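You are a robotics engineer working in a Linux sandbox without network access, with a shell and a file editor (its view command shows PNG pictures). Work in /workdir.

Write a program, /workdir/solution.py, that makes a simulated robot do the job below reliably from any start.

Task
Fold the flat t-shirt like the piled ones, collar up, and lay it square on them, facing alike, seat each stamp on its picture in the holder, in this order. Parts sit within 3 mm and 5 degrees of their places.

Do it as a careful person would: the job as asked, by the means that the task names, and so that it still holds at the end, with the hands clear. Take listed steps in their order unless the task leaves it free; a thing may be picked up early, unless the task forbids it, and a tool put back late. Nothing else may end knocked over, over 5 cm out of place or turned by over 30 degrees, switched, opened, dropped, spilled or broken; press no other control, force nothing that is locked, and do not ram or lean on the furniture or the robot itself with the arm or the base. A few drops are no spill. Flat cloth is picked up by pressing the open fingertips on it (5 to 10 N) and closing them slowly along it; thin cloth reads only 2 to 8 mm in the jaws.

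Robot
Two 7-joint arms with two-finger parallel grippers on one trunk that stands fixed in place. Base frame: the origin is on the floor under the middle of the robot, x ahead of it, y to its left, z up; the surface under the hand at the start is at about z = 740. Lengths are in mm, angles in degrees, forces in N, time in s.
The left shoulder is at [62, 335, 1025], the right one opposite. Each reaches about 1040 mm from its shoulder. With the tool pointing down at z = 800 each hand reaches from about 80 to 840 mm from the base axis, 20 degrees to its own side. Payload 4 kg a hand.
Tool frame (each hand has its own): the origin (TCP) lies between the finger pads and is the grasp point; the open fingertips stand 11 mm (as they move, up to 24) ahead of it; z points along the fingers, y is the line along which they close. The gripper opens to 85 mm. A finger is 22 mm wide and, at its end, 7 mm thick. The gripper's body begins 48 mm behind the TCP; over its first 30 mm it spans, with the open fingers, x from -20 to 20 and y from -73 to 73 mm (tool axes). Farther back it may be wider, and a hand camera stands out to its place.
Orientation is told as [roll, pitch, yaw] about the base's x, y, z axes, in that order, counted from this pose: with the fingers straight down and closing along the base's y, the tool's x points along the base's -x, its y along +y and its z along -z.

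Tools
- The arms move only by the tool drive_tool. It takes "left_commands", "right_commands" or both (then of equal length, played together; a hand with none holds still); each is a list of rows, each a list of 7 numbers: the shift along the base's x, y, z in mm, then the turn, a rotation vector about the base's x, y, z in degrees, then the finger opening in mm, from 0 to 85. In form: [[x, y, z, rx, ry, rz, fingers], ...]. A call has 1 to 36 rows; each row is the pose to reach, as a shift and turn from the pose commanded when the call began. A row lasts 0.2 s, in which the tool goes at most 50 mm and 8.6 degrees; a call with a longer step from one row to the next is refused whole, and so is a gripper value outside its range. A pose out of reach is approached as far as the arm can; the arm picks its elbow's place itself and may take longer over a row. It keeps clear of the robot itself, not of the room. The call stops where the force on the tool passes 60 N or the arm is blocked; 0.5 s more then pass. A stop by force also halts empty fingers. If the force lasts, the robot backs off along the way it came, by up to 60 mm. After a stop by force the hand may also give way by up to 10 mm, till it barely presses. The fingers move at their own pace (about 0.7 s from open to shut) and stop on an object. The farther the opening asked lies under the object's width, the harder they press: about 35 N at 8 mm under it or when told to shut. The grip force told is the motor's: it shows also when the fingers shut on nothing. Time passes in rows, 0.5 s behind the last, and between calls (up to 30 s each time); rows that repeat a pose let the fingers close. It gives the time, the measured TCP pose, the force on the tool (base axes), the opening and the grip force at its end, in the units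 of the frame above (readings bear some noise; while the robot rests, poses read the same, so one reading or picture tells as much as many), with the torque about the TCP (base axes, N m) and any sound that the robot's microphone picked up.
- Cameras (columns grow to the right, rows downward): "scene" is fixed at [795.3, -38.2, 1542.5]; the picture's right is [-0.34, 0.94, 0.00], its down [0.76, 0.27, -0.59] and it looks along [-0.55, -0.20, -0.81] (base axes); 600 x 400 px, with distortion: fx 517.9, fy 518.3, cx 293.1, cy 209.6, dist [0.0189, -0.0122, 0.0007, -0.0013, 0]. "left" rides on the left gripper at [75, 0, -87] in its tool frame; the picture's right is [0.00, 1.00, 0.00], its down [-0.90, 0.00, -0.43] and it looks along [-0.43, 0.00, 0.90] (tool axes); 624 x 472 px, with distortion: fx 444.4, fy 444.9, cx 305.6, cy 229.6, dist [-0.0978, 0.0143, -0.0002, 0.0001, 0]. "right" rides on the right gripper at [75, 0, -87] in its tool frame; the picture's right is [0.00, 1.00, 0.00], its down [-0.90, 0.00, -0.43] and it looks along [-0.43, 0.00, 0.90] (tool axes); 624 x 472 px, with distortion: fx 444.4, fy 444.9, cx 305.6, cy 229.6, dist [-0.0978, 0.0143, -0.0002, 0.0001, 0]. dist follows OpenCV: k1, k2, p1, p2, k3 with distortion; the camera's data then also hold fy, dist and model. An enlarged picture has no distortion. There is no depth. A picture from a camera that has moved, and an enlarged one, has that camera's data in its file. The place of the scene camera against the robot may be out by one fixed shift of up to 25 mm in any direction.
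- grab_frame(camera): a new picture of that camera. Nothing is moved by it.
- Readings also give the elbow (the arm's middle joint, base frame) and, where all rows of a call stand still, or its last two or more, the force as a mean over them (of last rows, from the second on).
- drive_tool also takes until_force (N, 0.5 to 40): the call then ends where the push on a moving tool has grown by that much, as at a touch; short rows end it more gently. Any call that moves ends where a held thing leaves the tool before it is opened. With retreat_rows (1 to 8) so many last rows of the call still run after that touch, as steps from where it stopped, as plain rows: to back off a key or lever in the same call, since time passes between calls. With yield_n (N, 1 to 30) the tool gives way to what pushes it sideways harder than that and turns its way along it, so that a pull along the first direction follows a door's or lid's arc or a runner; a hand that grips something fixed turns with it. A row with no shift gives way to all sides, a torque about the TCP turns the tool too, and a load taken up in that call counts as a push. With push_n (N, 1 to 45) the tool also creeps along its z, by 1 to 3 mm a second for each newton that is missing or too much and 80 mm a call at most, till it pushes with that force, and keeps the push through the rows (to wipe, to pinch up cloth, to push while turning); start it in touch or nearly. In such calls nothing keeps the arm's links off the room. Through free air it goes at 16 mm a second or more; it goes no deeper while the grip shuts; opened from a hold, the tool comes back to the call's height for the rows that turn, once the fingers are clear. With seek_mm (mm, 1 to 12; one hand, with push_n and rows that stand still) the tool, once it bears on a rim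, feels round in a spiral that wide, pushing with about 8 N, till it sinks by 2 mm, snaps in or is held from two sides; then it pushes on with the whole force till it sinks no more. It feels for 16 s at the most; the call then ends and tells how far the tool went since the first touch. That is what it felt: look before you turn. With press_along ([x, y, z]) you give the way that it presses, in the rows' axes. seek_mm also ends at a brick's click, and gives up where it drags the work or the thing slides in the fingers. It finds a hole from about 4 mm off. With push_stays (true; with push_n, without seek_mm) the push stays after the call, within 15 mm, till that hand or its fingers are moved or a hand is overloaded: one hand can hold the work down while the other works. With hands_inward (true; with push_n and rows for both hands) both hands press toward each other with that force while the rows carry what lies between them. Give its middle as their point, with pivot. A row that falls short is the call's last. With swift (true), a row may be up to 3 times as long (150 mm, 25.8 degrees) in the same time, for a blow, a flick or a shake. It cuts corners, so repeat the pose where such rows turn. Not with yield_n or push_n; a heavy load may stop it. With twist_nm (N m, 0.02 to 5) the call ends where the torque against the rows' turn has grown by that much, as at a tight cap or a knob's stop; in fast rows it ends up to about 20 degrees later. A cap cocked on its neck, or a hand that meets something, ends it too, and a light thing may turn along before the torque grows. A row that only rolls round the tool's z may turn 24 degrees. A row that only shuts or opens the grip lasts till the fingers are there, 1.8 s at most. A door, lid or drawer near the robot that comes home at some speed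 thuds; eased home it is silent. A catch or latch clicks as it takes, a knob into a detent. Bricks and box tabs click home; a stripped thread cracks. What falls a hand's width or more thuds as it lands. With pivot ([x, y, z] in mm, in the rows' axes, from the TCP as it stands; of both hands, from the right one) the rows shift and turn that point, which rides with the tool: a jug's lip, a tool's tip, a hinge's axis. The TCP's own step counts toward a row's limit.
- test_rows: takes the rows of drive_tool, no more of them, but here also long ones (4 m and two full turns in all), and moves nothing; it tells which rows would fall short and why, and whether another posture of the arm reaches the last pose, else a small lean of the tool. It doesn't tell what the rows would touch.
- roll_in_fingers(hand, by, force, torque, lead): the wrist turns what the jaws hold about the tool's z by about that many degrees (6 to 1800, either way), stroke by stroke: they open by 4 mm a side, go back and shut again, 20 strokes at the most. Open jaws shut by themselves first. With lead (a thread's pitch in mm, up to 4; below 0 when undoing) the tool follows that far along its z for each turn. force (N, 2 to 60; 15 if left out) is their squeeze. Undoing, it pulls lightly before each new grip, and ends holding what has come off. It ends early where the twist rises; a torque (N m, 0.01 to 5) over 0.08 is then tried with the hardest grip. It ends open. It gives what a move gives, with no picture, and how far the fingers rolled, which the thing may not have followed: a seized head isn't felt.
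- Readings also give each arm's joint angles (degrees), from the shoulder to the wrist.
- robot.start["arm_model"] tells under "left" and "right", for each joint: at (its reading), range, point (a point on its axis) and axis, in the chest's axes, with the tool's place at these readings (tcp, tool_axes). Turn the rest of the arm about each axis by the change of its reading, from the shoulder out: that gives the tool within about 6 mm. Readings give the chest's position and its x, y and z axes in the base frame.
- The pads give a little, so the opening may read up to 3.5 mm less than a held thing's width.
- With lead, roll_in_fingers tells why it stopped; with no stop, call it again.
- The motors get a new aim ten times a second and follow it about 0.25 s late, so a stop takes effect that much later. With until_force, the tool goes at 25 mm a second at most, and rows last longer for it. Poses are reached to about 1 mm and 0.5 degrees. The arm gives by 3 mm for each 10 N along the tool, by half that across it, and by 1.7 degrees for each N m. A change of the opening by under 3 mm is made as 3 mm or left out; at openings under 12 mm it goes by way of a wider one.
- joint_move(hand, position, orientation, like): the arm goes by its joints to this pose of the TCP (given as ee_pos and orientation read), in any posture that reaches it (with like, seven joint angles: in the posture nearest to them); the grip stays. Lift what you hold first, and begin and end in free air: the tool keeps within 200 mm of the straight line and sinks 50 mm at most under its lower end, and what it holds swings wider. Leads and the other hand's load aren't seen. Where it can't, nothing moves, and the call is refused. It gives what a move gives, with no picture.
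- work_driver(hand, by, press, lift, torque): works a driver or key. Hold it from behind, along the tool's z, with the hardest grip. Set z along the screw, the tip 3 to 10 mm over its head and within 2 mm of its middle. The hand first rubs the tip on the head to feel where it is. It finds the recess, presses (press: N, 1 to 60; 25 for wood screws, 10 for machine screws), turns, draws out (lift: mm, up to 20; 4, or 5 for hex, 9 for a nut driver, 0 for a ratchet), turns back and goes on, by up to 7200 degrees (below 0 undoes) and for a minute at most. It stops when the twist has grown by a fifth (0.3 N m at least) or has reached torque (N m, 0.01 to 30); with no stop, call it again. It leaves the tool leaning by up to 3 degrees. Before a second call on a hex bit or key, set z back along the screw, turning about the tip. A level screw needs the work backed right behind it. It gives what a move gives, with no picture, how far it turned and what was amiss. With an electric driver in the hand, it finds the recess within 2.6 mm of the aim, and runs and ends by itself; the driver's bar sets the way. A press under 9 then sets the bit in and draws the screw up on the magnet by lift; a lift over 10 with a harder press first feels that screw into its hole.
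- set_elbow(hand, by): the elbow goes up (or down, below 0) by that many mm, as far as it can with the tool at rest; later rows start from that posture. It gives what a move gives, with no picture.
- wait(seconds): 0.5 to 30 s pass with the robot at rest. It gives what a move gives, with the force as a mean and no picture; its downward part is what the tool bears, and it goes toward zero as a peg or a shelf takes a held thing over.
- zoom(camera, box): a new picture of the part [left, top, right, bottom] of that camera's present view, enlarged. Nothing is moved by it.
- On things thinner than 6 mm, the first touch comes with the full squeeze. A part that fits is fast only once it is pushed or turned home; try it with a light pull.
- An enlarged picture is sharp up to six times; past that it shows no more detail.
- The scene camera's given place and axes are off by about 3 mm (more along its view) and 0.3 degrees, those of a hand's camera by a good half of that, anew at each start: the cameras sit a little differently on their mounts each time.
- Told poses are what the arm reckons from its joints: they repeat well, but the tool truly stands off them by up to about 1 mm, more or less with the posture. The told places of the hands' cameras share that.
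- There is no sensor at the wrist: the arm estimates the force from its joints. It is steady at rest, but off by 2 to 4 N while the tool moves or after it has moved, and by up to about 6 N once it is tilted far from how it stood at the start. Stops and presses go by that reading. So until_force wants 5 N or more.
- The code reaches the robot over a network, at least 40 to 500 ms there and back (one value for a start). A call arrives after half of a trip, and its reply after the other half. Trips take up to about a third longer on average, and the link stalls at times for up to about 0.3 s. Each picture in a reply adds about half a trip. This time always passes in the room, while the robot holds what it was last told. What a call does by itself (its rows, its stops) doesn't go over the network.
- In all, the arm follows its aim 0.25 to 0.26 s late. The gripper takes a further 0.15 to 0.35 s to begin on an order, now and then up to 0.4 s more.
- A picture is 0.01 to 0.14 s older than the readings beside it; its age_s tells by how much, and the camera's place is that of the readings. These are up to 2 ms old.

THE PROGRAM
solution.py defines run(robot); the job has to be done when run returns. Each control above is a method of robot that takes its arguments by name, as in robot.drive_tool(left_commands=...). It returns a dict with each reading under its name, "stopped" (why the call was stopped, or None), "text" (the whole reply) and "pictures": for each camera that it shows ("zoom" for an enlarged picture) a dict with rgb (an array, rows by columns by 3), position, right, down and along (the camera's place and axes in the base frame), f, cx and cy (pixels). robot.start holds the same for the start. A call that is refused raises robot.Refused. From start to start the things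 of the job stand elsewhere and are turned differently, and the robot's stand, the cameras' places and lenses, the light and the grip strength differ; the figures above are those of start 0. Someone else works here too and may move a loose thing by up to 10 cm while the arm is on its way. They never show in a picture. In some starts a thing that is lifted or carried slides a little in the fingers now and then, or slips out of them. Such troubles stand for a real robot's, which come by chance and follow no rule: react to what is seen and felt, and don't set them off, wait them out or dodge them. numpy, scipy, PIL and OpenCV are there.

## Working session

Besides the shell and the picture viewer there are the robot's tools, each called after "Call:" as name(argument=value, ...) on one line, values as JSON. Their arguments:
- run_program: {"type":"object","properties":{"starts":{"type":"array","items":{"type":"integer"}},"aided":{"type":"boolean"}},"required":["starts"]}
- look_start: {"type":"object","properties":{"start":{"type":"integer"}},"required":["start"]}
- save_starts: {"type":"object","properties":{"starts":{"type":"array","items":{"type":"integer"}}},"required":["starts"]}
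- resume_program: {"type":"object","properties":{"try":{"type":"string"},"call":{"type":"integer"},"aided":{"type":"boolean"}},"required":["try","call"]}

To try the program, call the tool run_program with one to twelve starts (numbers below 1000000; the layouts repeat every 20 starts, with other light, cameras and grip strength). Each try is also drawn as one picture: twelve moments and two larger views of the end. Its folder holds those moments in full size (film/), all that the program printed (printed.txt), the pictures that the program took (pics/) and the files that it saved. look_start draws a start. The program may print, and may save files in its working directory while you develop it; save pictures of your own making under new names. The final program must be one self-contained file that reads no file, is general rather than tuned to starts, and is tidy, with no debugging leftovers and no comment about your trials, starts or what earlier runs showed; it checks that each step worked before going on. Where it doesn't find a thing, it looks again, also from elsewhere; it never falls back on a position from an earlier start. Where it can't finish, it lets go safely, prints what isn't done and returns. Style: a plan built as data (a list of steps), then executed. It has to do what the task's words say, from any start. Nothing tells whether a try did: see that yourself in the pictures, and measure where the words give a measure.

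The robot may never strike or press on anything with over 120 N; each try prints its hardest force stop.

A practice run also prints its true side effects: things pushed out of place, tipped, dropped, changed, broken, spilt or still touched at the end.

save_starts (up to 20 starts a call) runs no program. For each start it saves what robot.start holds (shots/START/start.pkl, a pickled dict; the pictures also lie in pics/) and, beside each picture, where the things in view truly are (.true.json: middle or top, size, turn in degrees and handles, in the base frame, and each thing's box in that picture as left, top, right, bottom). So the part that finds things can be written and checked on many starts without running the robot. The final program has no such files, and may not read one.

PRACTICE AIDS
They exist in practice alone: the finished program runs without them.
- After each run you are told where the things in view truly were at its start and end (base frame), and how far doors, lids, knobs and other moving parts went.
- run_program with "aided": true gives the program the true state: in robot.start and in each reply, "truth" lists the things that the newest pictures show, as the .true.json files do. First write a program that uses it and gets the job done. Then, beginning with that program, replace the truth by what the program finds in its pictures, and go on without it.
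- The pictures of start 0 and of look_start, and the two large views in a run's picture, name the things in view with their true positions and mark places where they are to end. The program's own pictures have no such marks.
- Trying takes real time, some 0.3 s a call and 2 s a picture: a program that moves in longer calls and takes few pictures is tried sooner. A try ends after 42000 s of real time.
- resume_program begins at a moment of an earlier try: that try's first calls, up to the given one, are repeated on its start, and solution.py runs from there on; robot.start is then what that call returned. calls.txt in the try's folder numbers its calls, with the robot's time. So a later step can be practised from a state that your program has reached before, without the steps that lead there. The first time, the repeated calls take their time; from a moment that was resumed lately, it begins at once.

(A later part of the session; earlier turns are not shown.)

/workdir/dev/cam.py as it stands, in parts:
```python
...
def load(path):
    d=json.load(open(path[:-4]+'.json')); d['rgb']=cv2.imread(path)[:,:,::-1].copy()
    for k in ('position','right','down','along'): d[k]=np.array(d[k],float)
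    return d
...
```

Call:
run_program(starts=[329,330,331,332,333,334,335,336,337,338,339,340])

```text
start 329: the program ran to its end; ended at 275 s after 142 calls; force stops 0; side effects: none; picture: runs/065_start329/film.png
truly, at the start (base frame, mm): stamped yellow t-shirt middle [481.0, 70.0, 742.0], its own corners (two of the hem, then the upper outer ends) [[250.0, 237.0, 742.0], [250.0, -96.0, 742.0], [596.0, -182.0, 743.0], [596.0, 322.0, 743.0]], the middle of its top edge [684.0, 70.0, 742.0], 100% lying open; wooden coffee stamp middle [274.0, -144.0, 749.0], turned -102.0 degrees; wooden cup stamp middle [348.0, -166.0, 749.0], turned -93.0 degrees; wooden steam stamp middle [461.0, -179.0, 749.0], turned -79.0 degrees; blue stamp holder middle [560.0, -350.0, 747.0], turned -90.0 degrees; folded yellow t-shirt middle [347.0, -354.0, 771.0], turned -87.0 degrees; folded yellow t-shirt middle [359.0, -348.0, 750.0], turned -89.0 degrees; brown ink cube middle [670.0, -400.0, 749.0], turned -90.0 degrees
truly, at the end (base frame, mm): stamped yellow t-shirt middle [355.0, -350.0, 796.0], its own corners (two of the hem, then the upper outer ends) [[458.0, -308.0, 785.0], [449.0, -378.0, 783.0], [386.0, -306.0, 797.0], [409.0, -374.0, 793.0]], the middle of its top edge [465.0, -337.0, 781.0], 25% lying open; wooden coffee stamp middle [560.0, -350.0, 757.0], turned -90.0 degrees; wooden cup stamp middle [561.0, -413.0, 757.0], turned -90.0 degrees; wooden steam stamp middle [561.0, -288.0, 757.0], turned -90.0 degrees; folded yellow t-shirt middle [347.0, -354.0, 771.0], turned -87.0 degrees; folded yellow t-shirt middle [359.0, -348.0, 750.0], turned -89.0 degrees; blue stamp holder middle [561.0, -350.0, 747.0], turned -90.0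 degrees; brown ink cube middle [670.0, -400.0, 749.0], turned -90.0 degrees
done: find the pile and the shirt
done: fold the shirt's left side under
done: fold the shirt's right side under
done: fold the shirt in half onto the pile
done: smooth the shirt
done: push in what sticks out
laid shirt: edges within 17 mm and size within 17 mm of the pile's, collar 8 mm off its middle
done: check the shirt on the pile
done: take the left hand aside
done: read the pictures in the holder
done: find the stamps
done: seat the stamp of the right pocket
done: seat the stamp of the middle pocket
done: seat the stamp of the left pocket
done: check the stamps in the holder
done: take the hands clear

start 330: the program ran to its end; ended at 270 s after 140 calls; force stops 0; side effects: none; picture: runs/065_start330/film.png
truly, at the start (base frame, mm): stamped yellow t-shirt middle [581.0, 70.0, 742.0], its own corners (two of the hem, then the upper outer ends) [[350.0, 237.0, 742.0], [350.0, -96.0, 742.0], [696.0, -182.0, 743.0], [696.0, 322.0, 743.0]], the middle of its top edge [784.0, 70.0, 742.0], 100% lying open; wooden coffee stamp middle [348.0, -139.0, 749.0], turned -85.0 degrees; wooden cup stamp middle [425.0, -146.0, 749.0], turned -100.0 degrees; wooden steam stamp middle [543.0, -186.0, 749.0], turned -110.0 degrees; folded yellow t-shirt middle [447.0, -357.0, 771.0], turned -91.0 degrees; folded yellow t-shirt middle [457.0, -356.0, 750.0], turned -94.0 degrees; blue stamp holder middle [660.0, -350.0, 747.0], turned -90.0 degrees; brown ink cube middle [770.0, -400.0, 749.0], turned -90.0 degrees
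truly, at the end (base frame, mm): stamped yellow t-shirt middle [445.0, -356.0, 796.0], its own corners (two of the hem, then the upper outer ends) [[552.0, -324.0, 786.0], [545.0, -389.0, 790.0], [470.0, -304.0, 795.0], [486.0, -386.0, 791.0]], the middle of its top edge [556.0, -356.0, 783.0], 24% lying open; wooden coffee stamp middle [660.0, -350.0, 757.0], turned -90.0 degrees; wooden cup stamp middle [660.0, -412.0, 757.0], turned -90.0 degrees; wooden steam stamp middle [661.0, -288.0, 757.0], turned -90.0 degrees; folded yellow t-shirt middle [447.0, -357.0, 771.0], turned -91.0 degrees; folded yellow t-shirt middle [457.0, -356.0, 750.0], turned -94.0 degrees; blue stamp holder middle [660.0, -350.0, 747.0], turned -90.0 degrees
done: find the pile and the shirt
done: fold the shirt's left side under
done: fold the shirt's right side under
done: fold the shirt in half onto the pile
done: smooth the shirt
done: push in what sticks out
laid shirt: edges within 8 mm and size within 5 mm of the pile's, collar 4 mm off its middle
done: check the shirt on the pile
done: take the left hand aside
done: read the pictures in the holder
done: find the stamps
done: seat the stamp of the right pocket
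done: seat the stamp of the middle pocket
done: seat the stamp of the left pocket
done: check the stamps in the holder
done: take the hands clear

start 331: the program ran to its end; ended at 331 s after 162 calls; force stops 0; side effects: none; picture: runs/065_start331/film.png
truly, at the start (base frame, mm): stamped yellow t-shirt middle [481.0, 20.0, 742.0], its own corners (two of the hem, then the upper outer ends) [[249.0, 187.0, 742.0], [250.0, -146.0, 742.0], [596.0, -232.0, 743.0], [596.0, 273.0, 743.0]], the middle of its top edge [684.0, 20.0, 742.0], 100% lying open; wooden coffee stamp middle [288.0, -182.0, 749.0], turned -112.0 degrees; wooden cup stamp middle [368.0, -222.0, 749.0], turned -92.0 degrees; wooden steam stamp middle [451.0, -185.0, 749.0], turned -74.0 degrees; folded yellow t-shirt middle [355.0, -395.0, 771.0], turned -93.0 degrees; folded yellow t-shirt middle [365.0, -395.0, 750.0], turned -96.0 degrees; blue stamp holder middle [560.0, -400.0, 747.0], turned -90.0 degrees; brown ink cube middle [670.0, -450.0, 749.0], turned -90.0 degrees
truly, at the end (base frame, mm): stamped yellow t-shirt middle [355.0, -392.0, 798.0], its own corners (two of the hem, then the upper outer ends) [[452.0, -374.0, 786.0], [446.0, -454.0, 783.0], [394.0, -346.0, 805.0], [407.0, -398.0, 789.0]], the middle of its top edge [470.0, -392.0, 782.0], 25% lying open; wooden coffee stamp middle [560.0, -400.0, 757.0], turned -90.0 degrees; wooden cup stamp middle [559.0, -462.0, 757.0], turned -90.0 degrees; wooden steam stamp middle [561.0, -339.0, 757.0], turned -90.0 degrees; folded yellow t-shirt middle [355.0, -395.0, 771.0], turned -93.0 degrees; folded yellow t-shirt middle [365.0, -395.0, 750.0], turned -96.0 degrees; blue stamp holder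 middle [560.0, -400.0, 747.0], turned -90.0 degrees; brown ink cube middle [670.0, -450.0, 749.0], turned -90.0 degrees
done: find the pile and the shirt
done: fold the shirt's left side under
done: fold the shirt's right side under
done: fold the shirt in half onto the pile
done: smooth the shirt
done: push in what sticks out
laid shirt: edges within 12 mm and size within 13 mm of the pile's, collar 10 mm off its middle
done: check the shirt on the pile
done: take the left hand aside
done: read the pictures in the holder
done: find the stamps
done: seat the stamp of the right pocket
trying again: the fingers missed the stamp
done: seat the stamp of the middle pocket
done: seat the stamp of the left pocket
done: check the stamps in the holder
done: take the hands clear

start 332: the program ran to its end; ended at 271 s after 151 calls; force stops 0; side effects: none; picture: runs/065_start332/film.png
truly, at the start (base frame, mm): stamped yellow t-shirt middle [512.0, 135.0, 742.0], its own corners (two of the hem, then the upper outer ends) [[293.0, 317.0, 742.0], [270.0, -15.0, 742.0], [609.0, -125.0, 743.0], [644.0, 378.0, 743.0]], the middle of its top edge [714.0, 121.0, 742.0], 100% lying open; wooden coffee stamp middle [267.0, -190.0, 749.0], turned -83.0 degrees; wooden cup stamp middle [365.0, -167.0, 749.0], turned -82.0 degrees; wooden steam stamp middle [444.0, -188.0, 749.0], turned -104.0 degrees; blue stamp holder middle [560.0, -350.0, 747.0], turned -90.0 degrees; folded yellow t-shirt middle [363.0, -362.0, 771.0], turned -90.0 degrees; folded yellow t-shirt middle [373.0, -359.0, 750.0], turned -93.0 degrees; brown ink cube middle [670.0, -400.0, 749.0], turned -90.0 degrees
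truly, at the end (base frame, mm): stamped yellow t-shirt middle [361.0, -359.0, 797.0], its own corners (two of the hem, then the upper outer ends) [[465.0, -330.0, 786.0], [459.0, -390.0, 786.0], [390.0, -318.0, 804.0], [401.0, -384.0, 796.0]], the middle of its top edge [471.0, -351.0, 784.0], 25% lying open; wooden coffee stamp middle [559.0, -350.0, 757.0], turned -90.0 degrees; wooden cup stamp middle [560.0, -412.0, 757.0], turned -90.0 degrees; wooden steam stamp middle [560.0, -289.0, 757.0], turned -90.0 degrees; folded yellow t-shirt middle [363.0, -362.0, 771.0], turned -90.0 degrees; folded yellow t-shirt middle [373.0, -359.0, 750.0], turned -93.0 degrees; blue stamp holder middle [560.0, -350.0, 747.0], turned -90.0 degrees; brown ink cube middle [670.0, -400.0, 749.0], turned -90.0 degrees
done: find the pile and the shirt
done: fold the shirt's left side under
done: fold the shirt's right side under
done: fold the shirt in half onto the pile
done: smooth the shirt
done: push in what sticks out
laid shirt: edges within 6 mm and size within 7 mm of the pile's, collar 9 mm off its middle
done: check the shirt on the pile
done: take the left hand aside
done: read the pictures in the holder
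done: find the stamps
done: seat the stamp of the right pocket
done: seat the stamp of the middle pocket
done: seat the stamp of the left pocket
done: check the stamps in the holder
done: take the hands clear

start 333: the program ran to its end; ended at 246 s after 140 calls; force stops 0; side effects: none; picture: runs/065_start333/film.png
truly, at the start (base frame, mm): stamped yellow t-shirt middle [518.0, 138.0, 742.0], its own corners (two of the hem, then the upper outer ends) [[275.0, 287.0, 742.0], [299.0, -45.0, 742.0], [650.0, -106.0, 743.0], [615.0, 397.0, 743.0]], the middle of its top edge [720.0, 152.0, 742.0], 100% lying open; wooden coffee stamp middle [268.0, -141.0, 749.0], turned -85.0 degrees; wooden cup stamp middle [347.0, -145.0, 749.0], turned -64.0 degrees; wooden steam stamp middle [473.0, -170.0, 749.0], turned -89.0 degrees; blue stamp holder middle [560.0, -350.0, 747.0], turned -90.0 degrees; folded yellow t-shirt middle [352.0, -358.0, 771.0], turned -91.0 degrees; brown ink cube middle [670.0, -400.0, 749.0], turned -90.0 degrees; folded yellow t-shirt middle [362.0, -356.0, 750.0], turned -94.0 degrees
truly, at the end (base frame, mm): stamped yellow t-shirt middle [352.0, -358.0, 796.0], its own corners (two of the hem, then the upper outer ends) [[455.0, -323.0, 792.0], [451.0, -387.0, 792.0], [389.0, -304.0, 801.0], [403.0, -405.0, 794.0]], the middle of its top edge [460.0, -359.0, 787.0], 25% lying open; wooden coffee stamp middle [560.0, -351.0, 757.0], turned -90.0 degrees; wooden cup stamp middle [560.0, -412.0, 757.0], turned -90.0 degrees; wooden steam stamp middle [560.0, -289.0, 757.0], turned -90.0 degrees; folded yellow t-shirt middle [352.0, -358.0, 771.0], turned -91.0 degrees; folded yellow t-shirt middle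 [362.0, -356.0, 750.0], turned -94.0 degrees; blue stamp holder middle [560.0, -350.0, 747.0], turned -90.0 degrees; brown ink cube middle [670.0, -400.0, 749.0], turned -90.0 degrees
done: find the pile and the shirt
done: fold the shirt's left side under
done: fold the shirt's right side under
done: fold the shirt in half onto the pile
done: smooth the shirt
done: push in what sticks out
laid shirt: edges within 8 mm and size within 13 mm of the pile's, collar 0 mm off its middle
done: check the shirt on the pile
done: take the left hand aside
done: read the pictures in the holder
done: find the stamps
done: seat the stamp of the right pocket
done: seat the stamp of the middle pocket
done: seat the stamp of the left pocket
done: check the stamps in the holder
done: take the hands clear

start 334: the program ran to its end; ended at 248 s after 151 calls; force stops 0; side effects: none; picture: runs/065_start334/film.png
truly, at the start (base frame, mm): stamped yellow t-shirt middle [481.0, 70.0, 742.0], its own corners (two of the hem, then the upper outer ends) [[249.0, 237.0, 742.0], [250.0, -96.0, 742.0], [596.0, -182.0, 743.0], [596.0, 323.0, 743.0]], the middle of its top edge [684.0, 70.0, 742.0], 100% lying open; wooden coffee stamp middle [285.0, -183.0, 749.0], turned -100.0 degrees; wooden cup stamp middle [355.0, -182.0, 749.0], turned -99.0 degrees; wooden steam stamp middle [433.0, -148.0, 749.0], turned -110.0 degrees; folded yellow t-shirt middle [349.0, -344.0, 771.0], turned -90.0 degrees; blue stamp holder middle [560.0, -350.0, 747.0], turned -90.0 degrees; folded yellow t-shirt middle [359.0, -340.0, 750.0], turned -92.0 degrees; brown ink cube middle [670.0, -400.0, 749.0], turned -90.0 degrees
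truly, at the end (base frame, mm): stamped yellow t-shirt middle [356.0, -337.0, 799.0], its own corners (two of the hem, then the upper outer ends) [[459.0, -291.0, 791.0], [447.0, -352.0, 799.0], [400.0, -285.0, 805.0], [391.0, -383.0, 791.0]], the middle of its top edge [468.0, -340.0, 785.0], 24% lying open; wooden coffee stamp middle [560.0, -349.0, 757.0], turned -90.0 degrees; wooden cup stamp middle [559.0, -413.0, 757.0], turned -90.0 degrees; wooden steam stamp middle [560.0, -288.0, 757.0], turned -90.0 degrees; folded yellow t-shirt middle [349.0, -344.0, 771.0], turned -90.0 degrees; folded yellow t-shirt middle [359.0, -340.0, 750.0], turned -92.0 degrees; blue stamp holder middle [560.0, -350.0, 747.0], turned -90.0 degrees; brown ink cube middle [670.0, -400.0, 749.0], turned -90.0 degrees
done: find the pile and the shirt
done: fold the shirt's left side under
done: fold the shirt's right side under
done: fold the shirt in half onto the pile
done: smooth the shirt
done: push in what sticks out
laid shirt: edges within 15 mm and size within 19 mm of the pile's, collar 0 mm off its middle
done: check the shirt on the pile
done: take the left hand aside
done: read the pictures in the holder
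done: find the stamps
done: seat the stamp of the right pocket
done: seat the stamp of the middle pocket
done: seat the stamp of the left pocket
done: check the stamps in the holder
done: take the hands clear

start 335: the program ran to its end; ended at 311 s after 192 calls; force stops 0; side effects: none; picture: runs/065_start335/film.png
truly, at the start (base frame, mm): stamped yellow t-shirt middle [465.0, 82.0, 742.0], its own corners (two of the hem, then the upper outer ends) [[219.0, 226.0, 742.0], [250.0, -105.0, 742.0], [601.0, -159.0, 743.0], [556.0, 343.0, 743.0]], the middle of its top edge [667.0, 100.0, 742.0], 100% lying open; wooden coffee stamp middle [256.0, -214.0, 749.0], turned -87.0 degrees; wooden cup stamp middle [361.0, -210.0, 749.0], turned -103.0 degrees; wooden steam stamp middle [461.0, -181.0, 749.0], turned -89.0 degrees; folded yellow t-shirt middle [365.0, -405.0, 771.0], turned -89.0 degrees; folded yellow t-shirt middle [375.0, -400.0, 750.0], turned -91.0 degrees; blue stamp holder middle [560.0, -400.0, 747.0], turned -90.0 degrees
truly, at the end (base frame, mm): stamped yellow t-shirt middle [367.0, -398.0, 796.0], its own corners (two of the hem, then the upper outer ends) [[464.0, -361.0, 787.0], [465.0, -427.0, 788.0], [417.0, -354.0, 804.0], [426.0, -432.0, 797.0]], the middle of its top edge [474.0, -407.0, 783.0], 26% lying open; wooden coffee stamp middle [562.0, -401.0, 757.0], turned -91.0 degrees; wooden cup stamp middle [561.0, -462.0, 757.0], turned -91.0 degrees; wooden steam stamp middle [561.0, -338.0, 757.0], turned -91.0 degrees; folded yellow t-shirt middle [365.0, -405.0, 771.0], turned -89.0 degrees; folded yellow t-shirt middle [375.0, -400.0, 750.0], turned -91.0 degrees; blue stamp holder middle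 [561.0, -400.0, 747.0], turned -91.0 degrees; brown ink cube middle [670.0, -450.0, 749.0], turned -90.0 degrees
done: find the pile and the shirt
done: fold the shirt's left side under
done: fold the shirt's right side under
done: fold the shirt in half onto the pile
done: smooth the shirt
done: push in what sticks out
laid shirt: edges within 7 mm and size within 6 mm of the pile's, collar 6 mm off its middle
done: check the shirt on the pile
done: take the left hand aside
done: read the pictures in the holder
done: find the stamps
trying again: the stamp does not go into its pocket
done: seat the stamp of the right pocket
done: seat the stamp of the middle pocket
done: seat the stamp of the left pocket
done: check the stamps in the holder
done: take the hands clear

start 336: the program ran to its end; ended at 283 s after 142 calls; force stops 0; side effects: none; picture: runs/065_start336/film.png
truly, at the start (base frame, mm): stamped yellow t-shirt middle [518.0, 141.0, 742.0], its own corners (two of the hem, then the upper outer ends) [[290.0, 311.0, 742.0], [284.0, -21.0, 742.0], [628.0, -113.0, 743.0], [637.0, 391.0, 743.0]], the middle of its top edge [721.0, 137.0, 742.0], 100% lying open; wooden coffee stamp middle [311.0, -168.0, 749.0], turned -76.0 degrees; wooden cup stamp middle [397.0, -143.0, 749.0], turned -69.0 degrees; wooden steam stamp middle [515.0, -126.0, 749.0], turned -93.0 degrees; folded yellow t-shirt middle [396.0, -346.0, 771.0], turned -88.0 degrees; folded yellow t-shirt middle [406.0, -342.0, 750.0], turned -91.0 degrees; blue stamp holder middle [610.0, -350.0, 747.0], turned -90.0 degrees; brown ink cube middle [720.0, -400.0, 749.0], turned -90.0 degrees
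truly, at the end (base frame, mm): stamped yellow t-shirt middle [399.0, -346.0, 797.0], its own corners (two of the hem, then the upper outer ends) [[506.0, -278.0, 787.0], [498.0, -359.0, 798.0], [430.0, -299.0, 802.0], [444.0, -382.0, 791.0]], the middle of its top edge [510.0, -346.0, 791.0], 25% lying open; wooden coffee stamp middle [610.0, -350.0, 757.0], turned -90.0 degrees; wooden cup stamp middle [610.0, -412.0, 757.0], turned -89.0 degrees; wooden steam stamp middle [609.0, -289.0, 757.0], turned -90.0 degrees; folded yellow t-shirt middle [396.0, -346.0, 771.0], turned -88.0 degrees; folded yellow t-shirt middle [406.0, -342.0, 750.0], turned -91.0 degrees; blue stamp holder middle [610.0, -350.0, 747.0], turned -90.0 degrees; brown ink cube middle [720.0, -400.0, 749.0], turned -90.0 degrees
done: find the pile and the shirt
done: fold the shirt's left side under
done: fold the shirt's right side under
done: fold the shirt in half onto the pile
done: smooth the shirt
done: push in what sticks out
laid shirt: edges within 12 mm and size within 6 mm of the pile's, collar 5 mm off its middle
done: check the shirt on the pile
done: take the left hand aside
done: read the pictures in the holder
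done: find the stamps
done: seat the stamp of the right pocket
done: seat the stamp of the middle pocket
done: seat the stamp of the left pocket
done: check the stamps in the holder
done: take the hands clear

start 337: the program ran to its end; ended at 239 s after 140 calls; force stops 0; side effects: none; picture: runs/065_start337/film.png
truly, at the start (base frame, mm): stamped yellow t-shirt middle [539.0, 114.0, 742.0], its own corners (two of the hem, then the upper outer ends) [[306.0, 279.0, 742.0], [309.0, -54.0, 742.0], [656.0, -137.0, 743.0], [652.0, 367.0, 743.0]], the middle of its top edge [742.0, 115.0, 742.0], 100% lying open; wooden coffee stamp middle [343.0, -136.0, 749.0], turned -94.0 degrees; wooden cup stamp middle [422.0, -149.0, 749.0], turned -99.0 degrees; wooden steam stamp middle [521.0, -195.0, 749.0], turned -83.0 degrees; folded yellow t-shirt middle [465.0, -352.0, 771.0], turned -91.0 degrees; folded yellow t-shirt middle [475.0, -350.0, 750.0], turned -94.0 degrees; blue stamp holder middle [660.0, -350.0, 747.0], turned -90.0 degrees; brown ink cube middle [770.0, -400.0, 749.0], turned -90.0 degrees
truly, at the end (base frame, mm): stamped yellow t-shirt middle [466.0, -352.0, 797.0], its own corners (two of the hem, then the upper outer ends) [[579.0, -318.0, 789.0], [565.0, -373.0, 788.0], [497.0, -315.0, 801.0], [497.0, -379.0, 790.0]], the middle of its top edge [576.0, -350.0, 783.0], 24% lying open; wooden coffee stamp middle [660.0, -350.0, 757.0], turned -90.0 degrees; wooden cup stamp middle [660.0, -413.0, 757.0], turned -89.0 degrees; wooden steam stamp middle [660.0, -288.0, 757.0], turned -90.0 degrees; folded yellow t-shirt middle [465.0, -352.0, 771.0], turned -91.0 degrees; folded yellow t-shirt middle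 [475.0, -350.0, 750.0], turned -94.0 degrees; blue stamp holder middle [660.0, -350.0, 747.0], turned -90.0 degrees
done: find the pile and the shirt
done: fold the shirt's left side under
done: fold the shirt's right side under
done: fold the shirt in half onto the pile
done: smooth the shirt
done: push in what sticks out
laid shirt: edges within 11 mm and size within 8 mm of the pile's, collar 4 mm off its middle
done: check the shirt on the pile
done: take the left hand aside
done: read the pictures in the holder
done: find the stamps
done: seat the stamp of the right pocket
done: seat the stamp of the middle pocket
done: seat the stamp of the left pocket
done: check the stamps in the holder
done: take the hands clear

start 338: the program ran to its end; ended at 274 s after 151 calls; force stops 0; side effects: none; picture: runs/065_start338/film.png
truly, at the start (base frame, mm): stamped yellow t-shirt middle [493.0, 132.0, 742.0], its own corners (two of the hem, then the upper outer ends) [[257.0, 292.0, 742.0], [266.0, -41.0, 742.0], [615.0, -117.0, 743.0], [601.0, 388.0, 743.0]], the middle of its top edge [696.0, 138.0, 742.0], 100% lying open; wooden coffee stamp middle [252.0, -192.0, 749.0], turned -86.0 degrees; wooden cup stamp middle [333.0, -161.0, 749.0], turned -97.0 degrees; wooden steam stamp middle [419.0, -169.0, 749.0], turned -104.0 degrees; folded yellow t-shirt middle [353.0, -362.0, 771.0], turned -90.0 degrees; blue stamp holder middle [560.0, -350.0, 747.0], turned -90.0 degrees; folded yellow t-shirt middle [363.0, -358.0, 750.0], turned -92.0 degrees; brown ink cube middle [670.0, -400.0, 749.0], turned -90.0 degrees
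truly, at the end (base frame, mm): stamped yellow t-shirt middle [354.0, -362.0, 796.0], its own corners (two of the hem, then the upper outer ends) [[462.0, -337.0, 790.0], [445.0, -397.0, 798.0], [404.0, -308.0, 795.0], [399.0, -404.0, 800.0]], the middle of its top edge [462.0, -366.0, 793.0], 25% lying open; wooden coffee stamp middle [560.0, -349.0, 757.0], turned -90.0 degrees; wooden cup stamp middle [560.0, -413.0, 757.0], turned -90.0 degrees; wooden steam stamp middle [561.0, -288.0, 757.0], turned -90.0 degrees; folded yellow t-shirt middle [353.0, -362.0, 771.0], turned -89.0 degrees; folded yellow t-shirt middle [363.0, -358.0, 750.0], turned -92.0 degrees; blue stamp holder middle [560.0, -350.0, 747.0], turned -90.0 degrees; brown ink cube middle [670.0, -400.0, 749.0], turned -90.0 degrees
done: find the pile and the shirt
done: fold the shirt's left side under
done: fold the shirt's right side under
done: fold the shirt in half onto the pile
done: smooth the shirt
done: push in what sticks out
laid shirt: edges within 9 mm and size within 13 mm of the pile's, collar 3 mm off its middle
done: check the shirt on the pile
done: take the left hand aside
done: read the pictures in the holder
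done: find the stamps
done: seat the stamp of the right pocket
done: seat the stamp of the middle pocket
done: seat the stamp of the left pocket
done: check the stamps in the holder
done: take the hands clear

start 339: the program ran to its end; ended at 309 s after 151 calls; force stops 0; side effects: none; picture: runs/065_start339/film.png
truly, at the start (base frame, mm): stamped yellow t-shirt middle [471.0, 115.0, 742.0], its own corners (two of the hem, then the upper outer ends) [[244.0, 288.0, 742.0], [235.0, -45.0, 742.0], [578.0, -140.0, 743.0], [593.0, 364.0, 743.0]], the middle of its top edge [674.0, 109.0, 742.0], 100% lying open; wooden coffee stamp middle [253.0, -174.0, 749.0], turned -66.0 degrees; wooden cup stamp middle [338.0, -180.0, 749.0], turned -101.0 degrees; wooden steam stamp middle [414.0, -152.0, 749.0], turned -85.0 degrees; folded yellow t-shirt middle [363.0, -350.0, 771.0], turned -93.0 degrees; folded yellow t-shirt middle [373.0, -350.0, 750.0], turned -95.0 degrees; blue stamp holder middle [560.0, -350.0, 747.0], turned -90.0 degrees
truly, at the end (base frame, mm): stamped yellow t-shirt middle [364.0, -350.0, 794.0], its own corners (two of the hem, then the upper outer ends) [[476.0, -329.0, 793.0], [468.0, -382.0, 792.0], [396.0, -296.0, 794.0], [384.0, -414.0, 792.0]], the middle of its top edge [473.0, -366.0, 793.0], 25% lying open; wooden coffee stamp middle [560.0, -351.0, 757.0], turned -90.0 degrees; wooden cup stamp middle [560.0, -413.0, 757.0], turned -90.0 degrees; wooden steam stamp middle [561.0, -289.0, 757.0], turned -91.0 degrees; folded yellow t-shirt middle [363.0, -350.0, 771.0], turned -93.0 degrees; folded yellow t-shirt middle [373.0, -350.0, 750.0], turned -95.0 degrees; blue stamp holder middle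 [560.0, -350.0, 747.0], turned -90.0 degrees; brown ink cube middle [670.0, -400.0, 749.0], turned -90.0 degrees
done: find the pile and the shirt
done: fold the shirt's left side under
done: fold the shirt's right side under
done: fold the shirt in half onto the pile
done: smooth the shirt
done: push in what sticks out
laid shirt: edges within 7 mm and size within 4 mm of the pile's, collar 5 mm off its middle
done: check the shirt on the pile
done: take the left hand aside
done: read the pictures in the holder
done: find the stamps
done: seat the stamp of the right pocket
done: seat the stamp of the middle pocket
done: seat the stamp of the left pocket
done: check the stamps in the holder
done: take the hands clear

start 340: the program ran to its end; ended at 238 s after 142 calls; force stops 0; side effects: none; picture: runs/065_start340/film.png
truly, at the start (base frame, mm): stamped yellow t-shirt middle [465.0, 134.0, 742.0], its own corners (two of the hem, then the upper outer ends) [[227.0, 291.0, 742.0], [240.0, -41.0, 742.0], [590.0, -113.0, 743.0], [570.0, 391.0, 743.0]], the middle of its top edge [668.0, 142.0, 742.0], 100% lying open; wooden coffee stamp middle [284.0, -156.0, 749.0], turned -69.0 degrees; wooden cup stamp middle [356.0, -164.0, 749.0], turned -75.0 degrees; wooden steam stamp middle [457.0, -136.0, 749.0], turned -107.0 degrees; folded yellow t-shirt middle [352.0, -352.0, 771.0], turned -93.0 degrees; folded yellow t-shirt middle [362.0, -353.0, 750.0], turned -96.0 degrees; blue stamp holder middle [560.0, -350.0, 747.0], turned -90.0 degrees; brown ink cube middle [670.0, -400.0, 749.0], turned -90.0 degrees
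truly, at the end (base frame, mm): stamped yellow t-shirt middle [351.0, -352.0, 798.0], its own corners (two of the hem, then the upper outer ends) [[452.0, -326.0, 784.0], [448.0, -377.0, 794.0], [387.0, -309.0, 798.0], [386.0, -400.0, 797.0]], the middle of its top edge [459.0, -374.0, 786.0], 23% lying open; wooden coffee stamp middle [561.0, -350.0, 757.0], turned -90.0 degrees; wooden cup stamp middle [560.0, -413.0, 757.0], turned -90.0 degrees; wooden steam stamp middle [559.0, -288.0, 757.0], turned -90.0 degrees; folded yellow t-shirt middle [352.0, -352.0, 771.0], turned -94.0 degrees; folded yellow t-shirt middle [362.0, -353.0, 750.0], turned -96.0 degrees; blue stamp holder middle [560.0, -350.0, 747.0], turned -90.0 degrees; brown ink cube middle [670.0, -400.0, 749.0], turned -90.0 degrees
done: find the pile and the shirt
done: fold the shirt's left side under
done: fold the shirt's right side under
done: fold the shirt in half onto the pile
done: smooth the shirt
done: push in what sticks out
laid shirt: edges within 6 mm and size within 8 mm of the pile's, collar 12 mm off its middle
done: check the shirt on the pile
done: take the left hand aside
done: read the pictures in the holder
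done: find the stamps
done: seat the stamp of the right pocket
done: seat the stamp of the middle pocket
done: seat the stamp of the left pocket
done: check the stamps in the holder
done: take the hands clear
```

```bash
cd /workdir && cat dev/ev3.py && python3 dev/ev3.py 065 && python3 dev/pd.py 065
```

```text
"""usage: ev3.py run... : strip edges and laid edges relative to the collar; dev/m.jpg = finals, dev/s.jpg = strips (last run)"""
import sys,glob,re,json,os; sys.path.insert(0,'dev')
from cam import load
exec(open('src/a_base.py').read()+open('src/b_cloth.py').read())
def pile(p,h):
    b=[b for b in cloth_blobs(p,h) if not b.cut and b.area>25000 and np.ptp(b.rim,axis=0).max()<340]
    return Outline(b[0]) if b else None
def rect(p,F,us,vs,h):
    u,v=np.meshgrid(us,vs,indexing='ij'); P=np.concatenate([F.spot(u,v),np.full(u.shape+(1,),TABLE+h)],-1)
    im=np.stack([sample(p,p['rgb'][...,c].astype(np.float32),P) for c in range(3)],-1)
    return np.clip(im*200/np.percentile(im,95),0,255).astype(np.uint8).copy()
def save(name,tiles,n):
    while len(tiles)%n: tiles.append(np.zeros_like(tiles[0]))
    cv2.imwrite(name,np.vstack([np.hstack(tiles[i:i+n]) for i in range(0,len(tiles),n)])[...,::-1],[1,90])
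np.set_printoptions(precision=1,suppress=True,linewidth=200)
for r in sys.argv[1:]:
  rows=[];tiles=[];strips=[]
  for d in sorted(glob.glob(f'runs/{r}_*'),key=lambda d:int(d.split('start')[1])):
    S=[]
    for f in sorted(glob.glob(d+'/pics/*_left.png')):
        p=load(f)
        if abs(p['position'][2]-1310)>15: continue
        b=[b for b in cloth_blobs(p,5.) if not b.cut and b.area>45000 and np.ptp(b.rim[:,0])>300]
        if b: S.append((Outline(b[0]),p))
    try: b=[s for s,_ in S if 215<s.width(30,200)<300][-1]; c,pc=[s for s in S if s[0].width(30,200)<215][0]
    except IndexError: print(d,'no strip'); continue
    e=lambda s,side,u: side*(np.median(s.edge(side,np.arange(u-15,u+15)))-s.collar)
    im=rect(pc,c.frame,np.arange(470,-20,-1.),np.arange(120,-120,-1.),5); cv2.putText(im,d[14:],(2,14),0,.45,(0,0,255),1); strips.append(im)
    lastleft=max(f for f in glob.glob(d+'/pics/*_left.png') if abs(load(f)['position'][2]-1310)<15)
    ps=[p for p in map(load,sorted(f for f in glob.glob(d+'/pics/*_right.png') if f>lastleft)) if abs(p['position'][2]-1170)<15]
    B=next(b for b in (pile(p,PILE_RIM) for p in ps) if b); T=pile(ps[-1],LAID_RIM); F=B.frame; L=B.length
    if T is None: print(d,'no laid'); continue
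    rim=F.local(T.frame.spot(*T.rim.T)); col=F.local(T.frame.spot(T.length,T.collar))[1]
    top=rim[rim[:,0]>130]; low=rim[(rim[:,0]>20)&(rim[:,0]<50)]
    row=[e(b,1,220),e(c,1,220),e(c,-1,220),c.width(200,240),top[:,1].max()-col-e(c,1,370),col-top[:,1].min()-e(c,-1,370),np.ptp(rim[:,1]),T.width(20,40),np.ptp(rim[:,0]),rim[:,1].max(),rim[:,1].min(),rim[:,0].min(),rim[:,0].max()-L,T.collar,T.frame.angle-F.angle]
    rows.append(row)
    v=''
    if os.path.exists(d+'/dbg.txt'): v=open(d+'/dbg.txt').readline().split()[-1]
    print(d[14:].ljust(4),v,'looks',len(ps),'L1 %2.0f | L %3.0f R %3.0f W %3.0f | flare %3.0f %3.0f | max %3.0f min %3.0f len %3.0f | v %3.0f %4.0f u %2.0f %2.0f | col %3.0f ang %4.1f'%tuple(row))
    im=rect(ps[-1],F,np.arange(270,-40,-.9),np.arange(140,-140,-.9),54); px=lambda u,v:(int((140-v)/.9),int((270-u)/.9))
    cv2.rectangle(im,px(L/2+114.5,94.5),px(L/2-114.5,-94.5),(255,0,0),1); cv2.putText(im,d[14:]+' '+v,(2,14),0,.45,(0,0,255),1); tiles.append(im)
  R=np.array(rows); print(r,'mean',R.mean(0)); print(r,'sd  ',R.std(0))
save('dev/m.jpg',tiles,4); save('dev/s.jpg',strips,6)
329   looks 6 L1 80 | L  79 R  80 W 158 | flare   8  19 | max 182 min 160 len 246 | v  92  -90 u -1 16 | col   9 ang -0.1
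330   looks 6 L1 85 | L  81 R  75 W 156 | flare  11  13 | max 179 min 159 len 232 | v  93  -86 u  2  8 | col   4 ang -1.0
331   looks 6 L1 83 | L  78 R  85 W 163 | flare   3  21 | max 183 min 160 len 241 | v  91  -91 u -2 13 | col  11 ang -0.8
332   looks 6 L1 80 | L  76 R  91 W 167 | flare   9  13 | max 179 min 163 len 236 | v  90  -90 u  0  6 | col   9 ang  0.0
333   looks 6 L1 84 | L  77 R  82 W 159 | flare  16  13 | max 187 min 163 len 245 | v  94  -92 u -8  8 | col   0 ang  0.2
334   looks 6 L1 82 | L  79 R  77 W 156 | flare   5  13 | max 176 min 157 len 248 | v  92  -84 u -5 15 | col   0 ang  1.0
335   looks 7 L1 86 | L  78 R  84 W 162 | flare  19  10 | max 188 min 159 len 235 | v  93  -95 u -0  7 | col  -6 ang -1.8
336   looks 6 L1 87 | L  79 R  76 W 155 | flare  18   9 | max 182 min 161 len 234 | v  93  -89 u  5 12 | col  -5 ang  0.0
337   looks 6 L1 84 | L  76 R  79 W 155 | flare   9  15 | max 175 min 164 len 231 | v  87  -88 u  4 11 | col   4 ang -0.5
338   looks 6 L1 89 | L  78 R  81 W 160 | flare  19  10 | max 192 min 159 len 242 | v  91 -101 u -9  5 | col   3 ang -3.5
339   looks 6 L1 86 | L  82 R  79 W 161 | flare  18   8 | max 184 min 161 len 235 | v  89  -95 u  3  7 | col  -5 ang -2.5
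340   looks 6 L1 83 | L  81 R  71 W 151 | flare  20   5 | max 178 min 157 len 235 | v  89  -90 u -4  6 | col -12 ang -1.1
065 mean [ 84.   78.8  79.9 158.5  12.8  12.6 182.1 160.2 238.3  91.3 -90.9  -1.3   9.4   1.   -0.8]
065 sd   [2.6 1.8 5.1 4.3 5.7 4.4 4.7 2.1 5.6 2.  4.2 4.3 3.7 6.7 1.2]
12 [0.033 0.012 0.011 0.011 0.01  0.01  0.009 0.009 0.008 0.007 0.006 0.005]
```

View /workdir/dev/m.jpg

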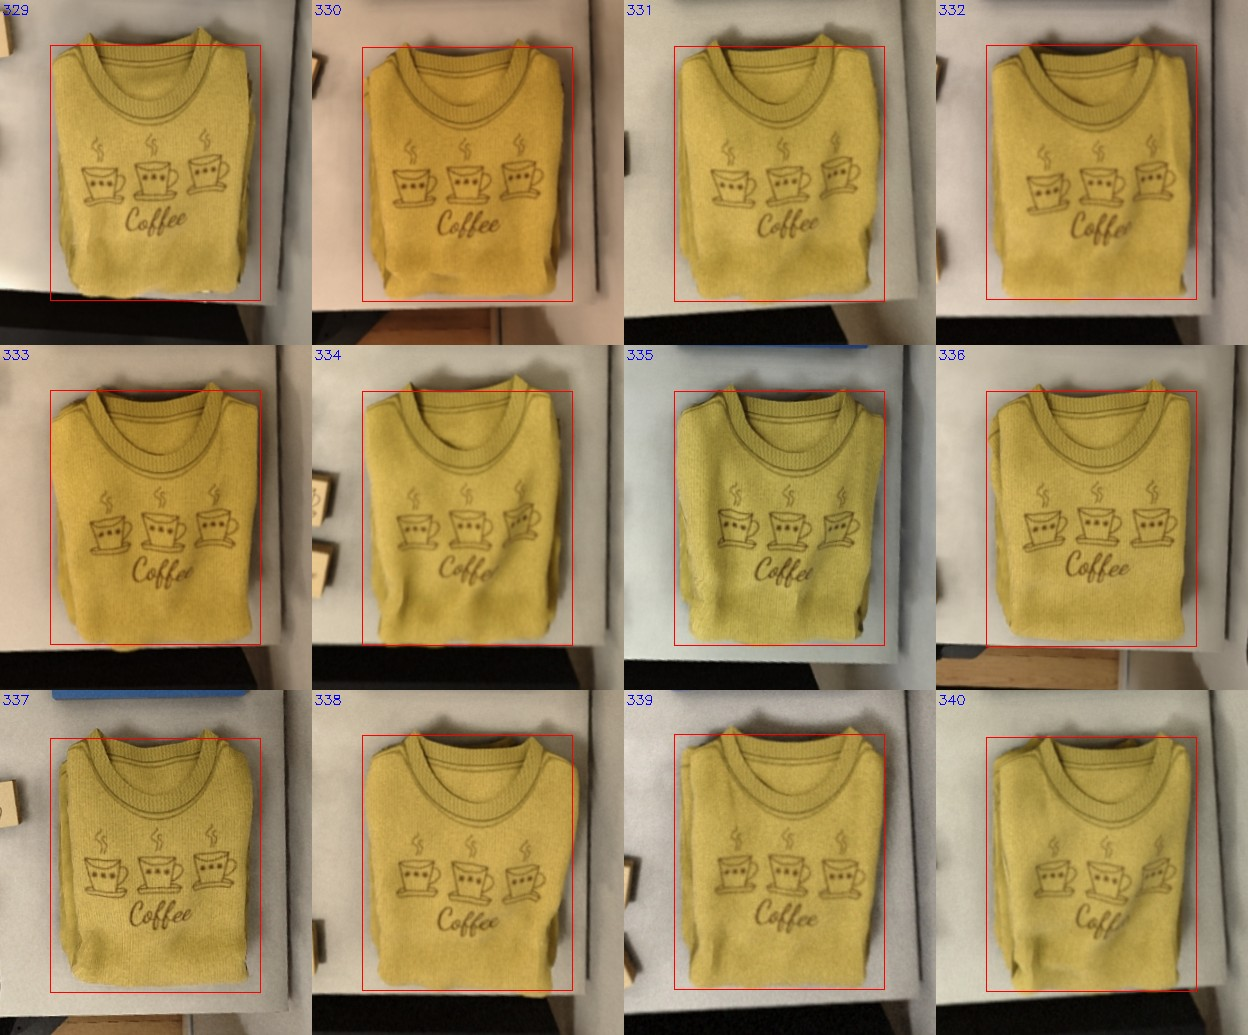

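```bash
cd /workdir && sed -n 100,150p runs/065_start335/calls.txt | cut -c1-220; ls runs/065_start335/pics | tr '\n' ' ' | sed 's/[0-9]*_[a-z]*.json//g'
```

```text
100 196.4 s grab_frame
101 197.5 s drive_tool
102 197.6 s grab_frame
103 198.7 s drive_tool
104 200.6 s drive_tool
105 202.7 s drive_tool
106 207.2 s drive_tool
107 209.4 s drive_tool
108 210.6 s drive_tool
109 211.7 s drive_tool
110 212.5 s drive_tool
111 212.6 s grab_frame
112 215.6 s drive_tool
113 215.6 s grab_frame
114 218.5 s drive_tool
115 218.6 s grab_frame
116 219.7 s drive_tool
117 221.5 s drive_tool
118 222.6 s drive_tool
119 222.7 s grab_frame
120 224.6 s drive_tool
121 224.6 s grab_frame
122 228.8 s drive_tool
123 228.8 s grab_frame
124 229.7 s drive_tool
125 231.2 s drive_tool
126 232.0 s drive_tool
127 233.3 s drive_tool
128 234.1 s drive_tool
129 235.3 s drive_tool
130 236.0 s drive_tool
131 236.1 s grab_frame
132 239.6 s drive_tool
133 239.7 s grab_frame
134 240.8 s drive_tool
135 242.5 s drive_tool
136 244.1 s drive_tool
137 246.8 s drive_tool
138 248.9 s drive_tool
139 250.1 s drive_tool
140 251.2 s drive_tool
141 252.4 s drive_tool
142 252.4 s grab_frame
143 256.0 s drive_tool
144 256.1 s grab_frame
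145 259.4 s drive_tool
146 259.4 s grab_frame
147 260.6 s drive_tool
148 262.3 s drive_tool
149 263.5 s drive_tool
150 263.5 s grab_frame
 000_left.png  000_right.png  000_scene.png  007_right.png  009_right.png  012_left.png  015_left.png  016_right.png  031_left.png  033_left.png  034_right.png  049_left.png  051_right.png  055_left.png  056_right.png  072_right.png  073_right.png  075_right.png  081_right.png  083_right.png  084_right.png  088_right.png  089_zoom.png  091_right.png  094_right.png  096_right.png  098_right.png  103_right.png  106_right.png  108_right.png  116_right.png  118_right.png  121_right.png  123_right.png  125_right.png  135_right.png  138_right.png  140_right.png  144_right.png  146_right.png  149_right.png  157_right.png  159_right.png  169_right.png  172_right.png  174_right.png  178_right.png  180_right.png  183_right.png  191_right.png  193_right.png  195_right.png  198_right.png  202_right.png  204_right.png  206_right.png  215_right.png  217_right.png  219_right.png  221_right.png 
```

View /workdir/runs/065_start335/film.png

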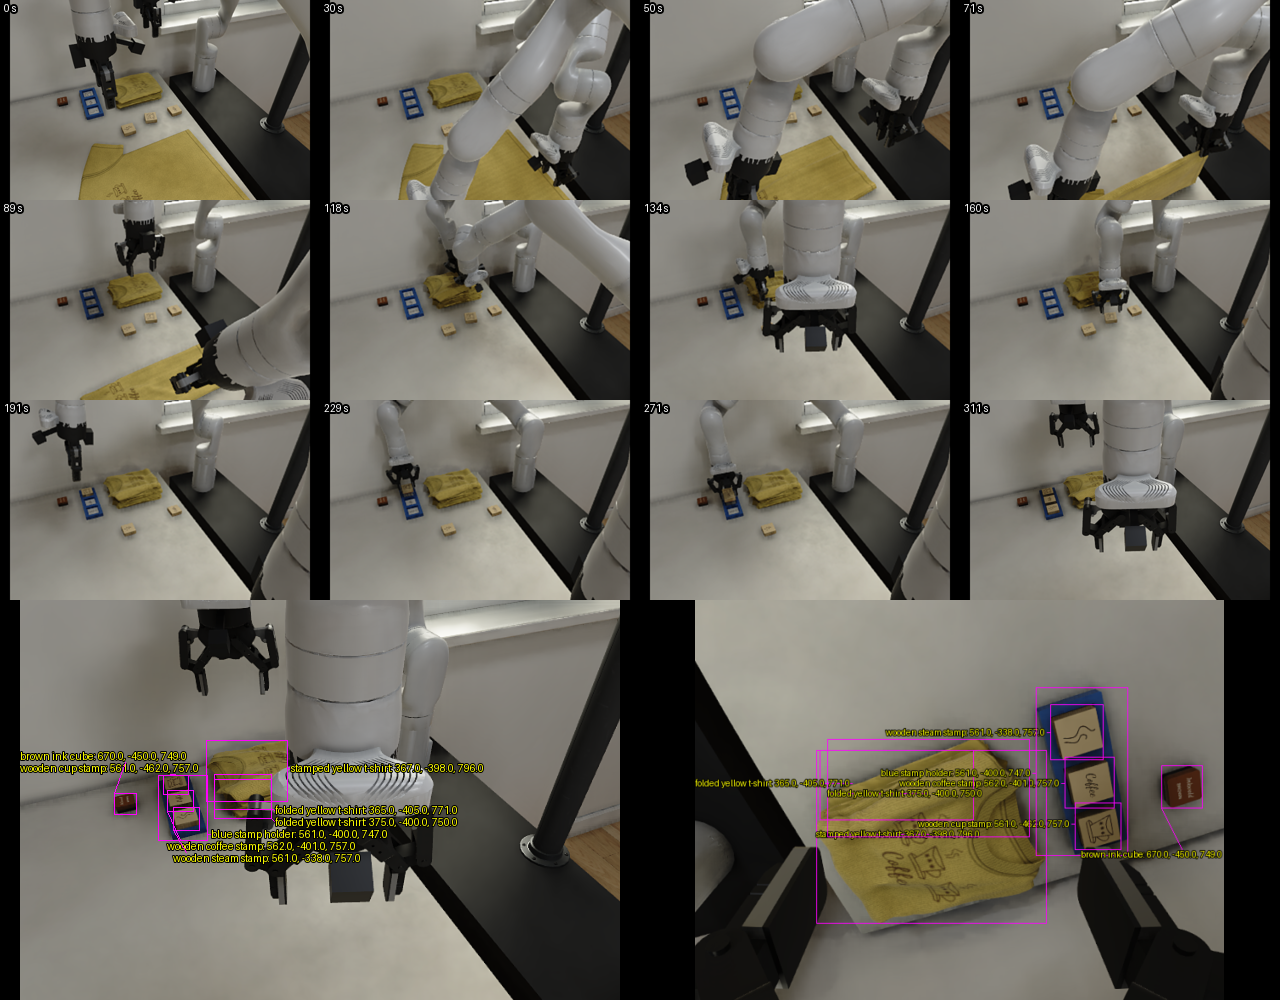

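```bash
cd /workdir && sed -n 78,104p runs/065_start335/calls.txt | cut -c1-220 | tr '\n' ';'; python3 - <<'E'
import cv2,numpy as np,json
d='runs/065_start335/pics/'
t=[]
for n in (96,98,103,106,108,116,118,121,123,125,135,138):
    im=cv2.resize(cv2.imread(d+'%03d_right.png'%n),(390,295),interpolation=cv2.INTER_AREA)
    im=np.clip(im*(210/np.percentile(im,97)),0,255).astype(np.uint8)
    j=json.load(open(d+'%03d_right.json'%n))
    cv2.putText(im,'%d %s'%(n,np.round(j['position']).astype(int)),(3,14),0,.45,(0,0,255),1); t.append(im)
cv2.imwrite('dev/c.jpg',np.vstack([np.hstack(t[i:i+4]) for i in (0,4,8)]))
E
```

```text
78 158.7 s drive_tool;79 158.7 s grab_frame;80 160.0 s drive_tool;81 161.8 s drive_tool;82 163.1 s drive_tool;83 163.2 s grab_frame;84 168.5 s drive_tool;85 168.6 s grab_frame;86 172.6 s drive_tool;87 172.7 s grab_frame;88 173.5 s drive_tool;89 174.8 s drive_tool;90 176.2 s drive_tool;91 177.4 s drive_tool;92 178.5 s drive_tool;93 181.7 s drive_tool;94 181.7 s grab_frame;95 185.6 s drive_tool;96 185.7 s grab_frame;97 191.3 s drive_tool;98 191.3 s grab_frame;99 196.4 s drive_tool;100 196.4 s grab_frame;101 197.5 s drive_tool;102 197.6 s grab_frame;103 198.7 s drive_tool;104 200.6 s drive_tool;
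```

View /workdir/dev/c.jpg

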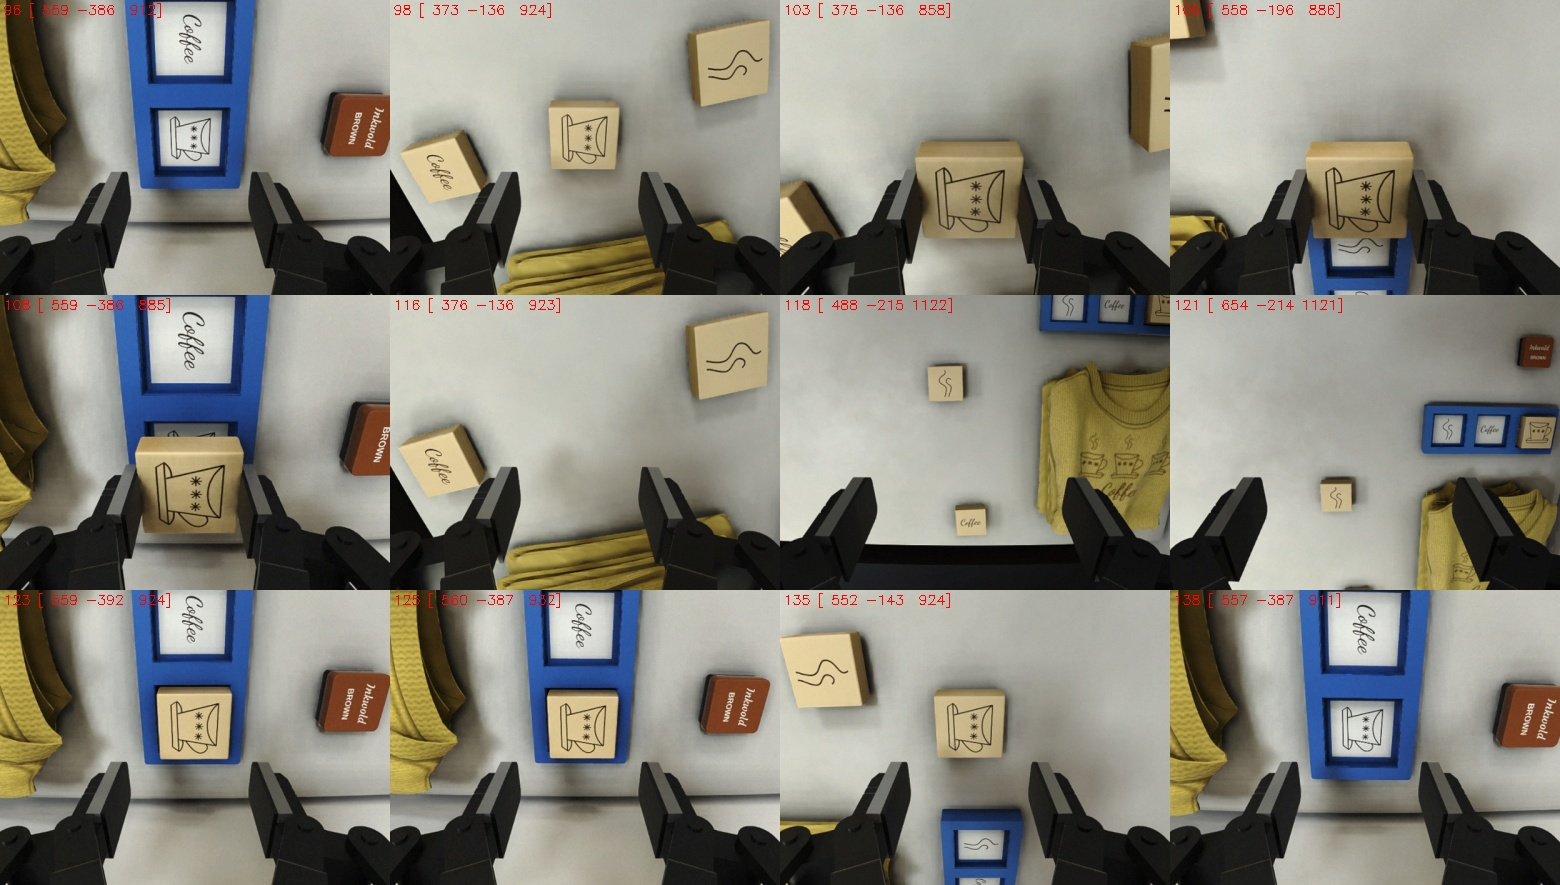

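```bash
cd /workdir && python3 - <<'E'
import cv2,numpy as np,json,glob
d='runs/065_start331/pics/'
fs=sorted(glob.glob(d+'*_right.png'))
fs=[f for f in fs if int(f.split('/')[-1][:3])>100][:16]
t=[]
for f in fs:
    im=cv2.resize(cv2.imread(f),(312,236),interpolation=cv2.INTER_AREA)
    im=np.clip(im*(210/np.percentile(im,97)),0,255).astype(np.uint8)
    j=json.load(open(f[:-3]+'json'))
    cv2.putText(im,'%s %s'%(f.split('/')[-1][:3],np.round(j['position']).astype(int)),(3,14),0,.45,(0,0,255),1); t.append(im)
cv2.imwrite('dev/c.jpg',np.vstack([np.hstack(t[i:i+4]) for i in (0,4,8,12)]))
E
```

```text
(no output)
```

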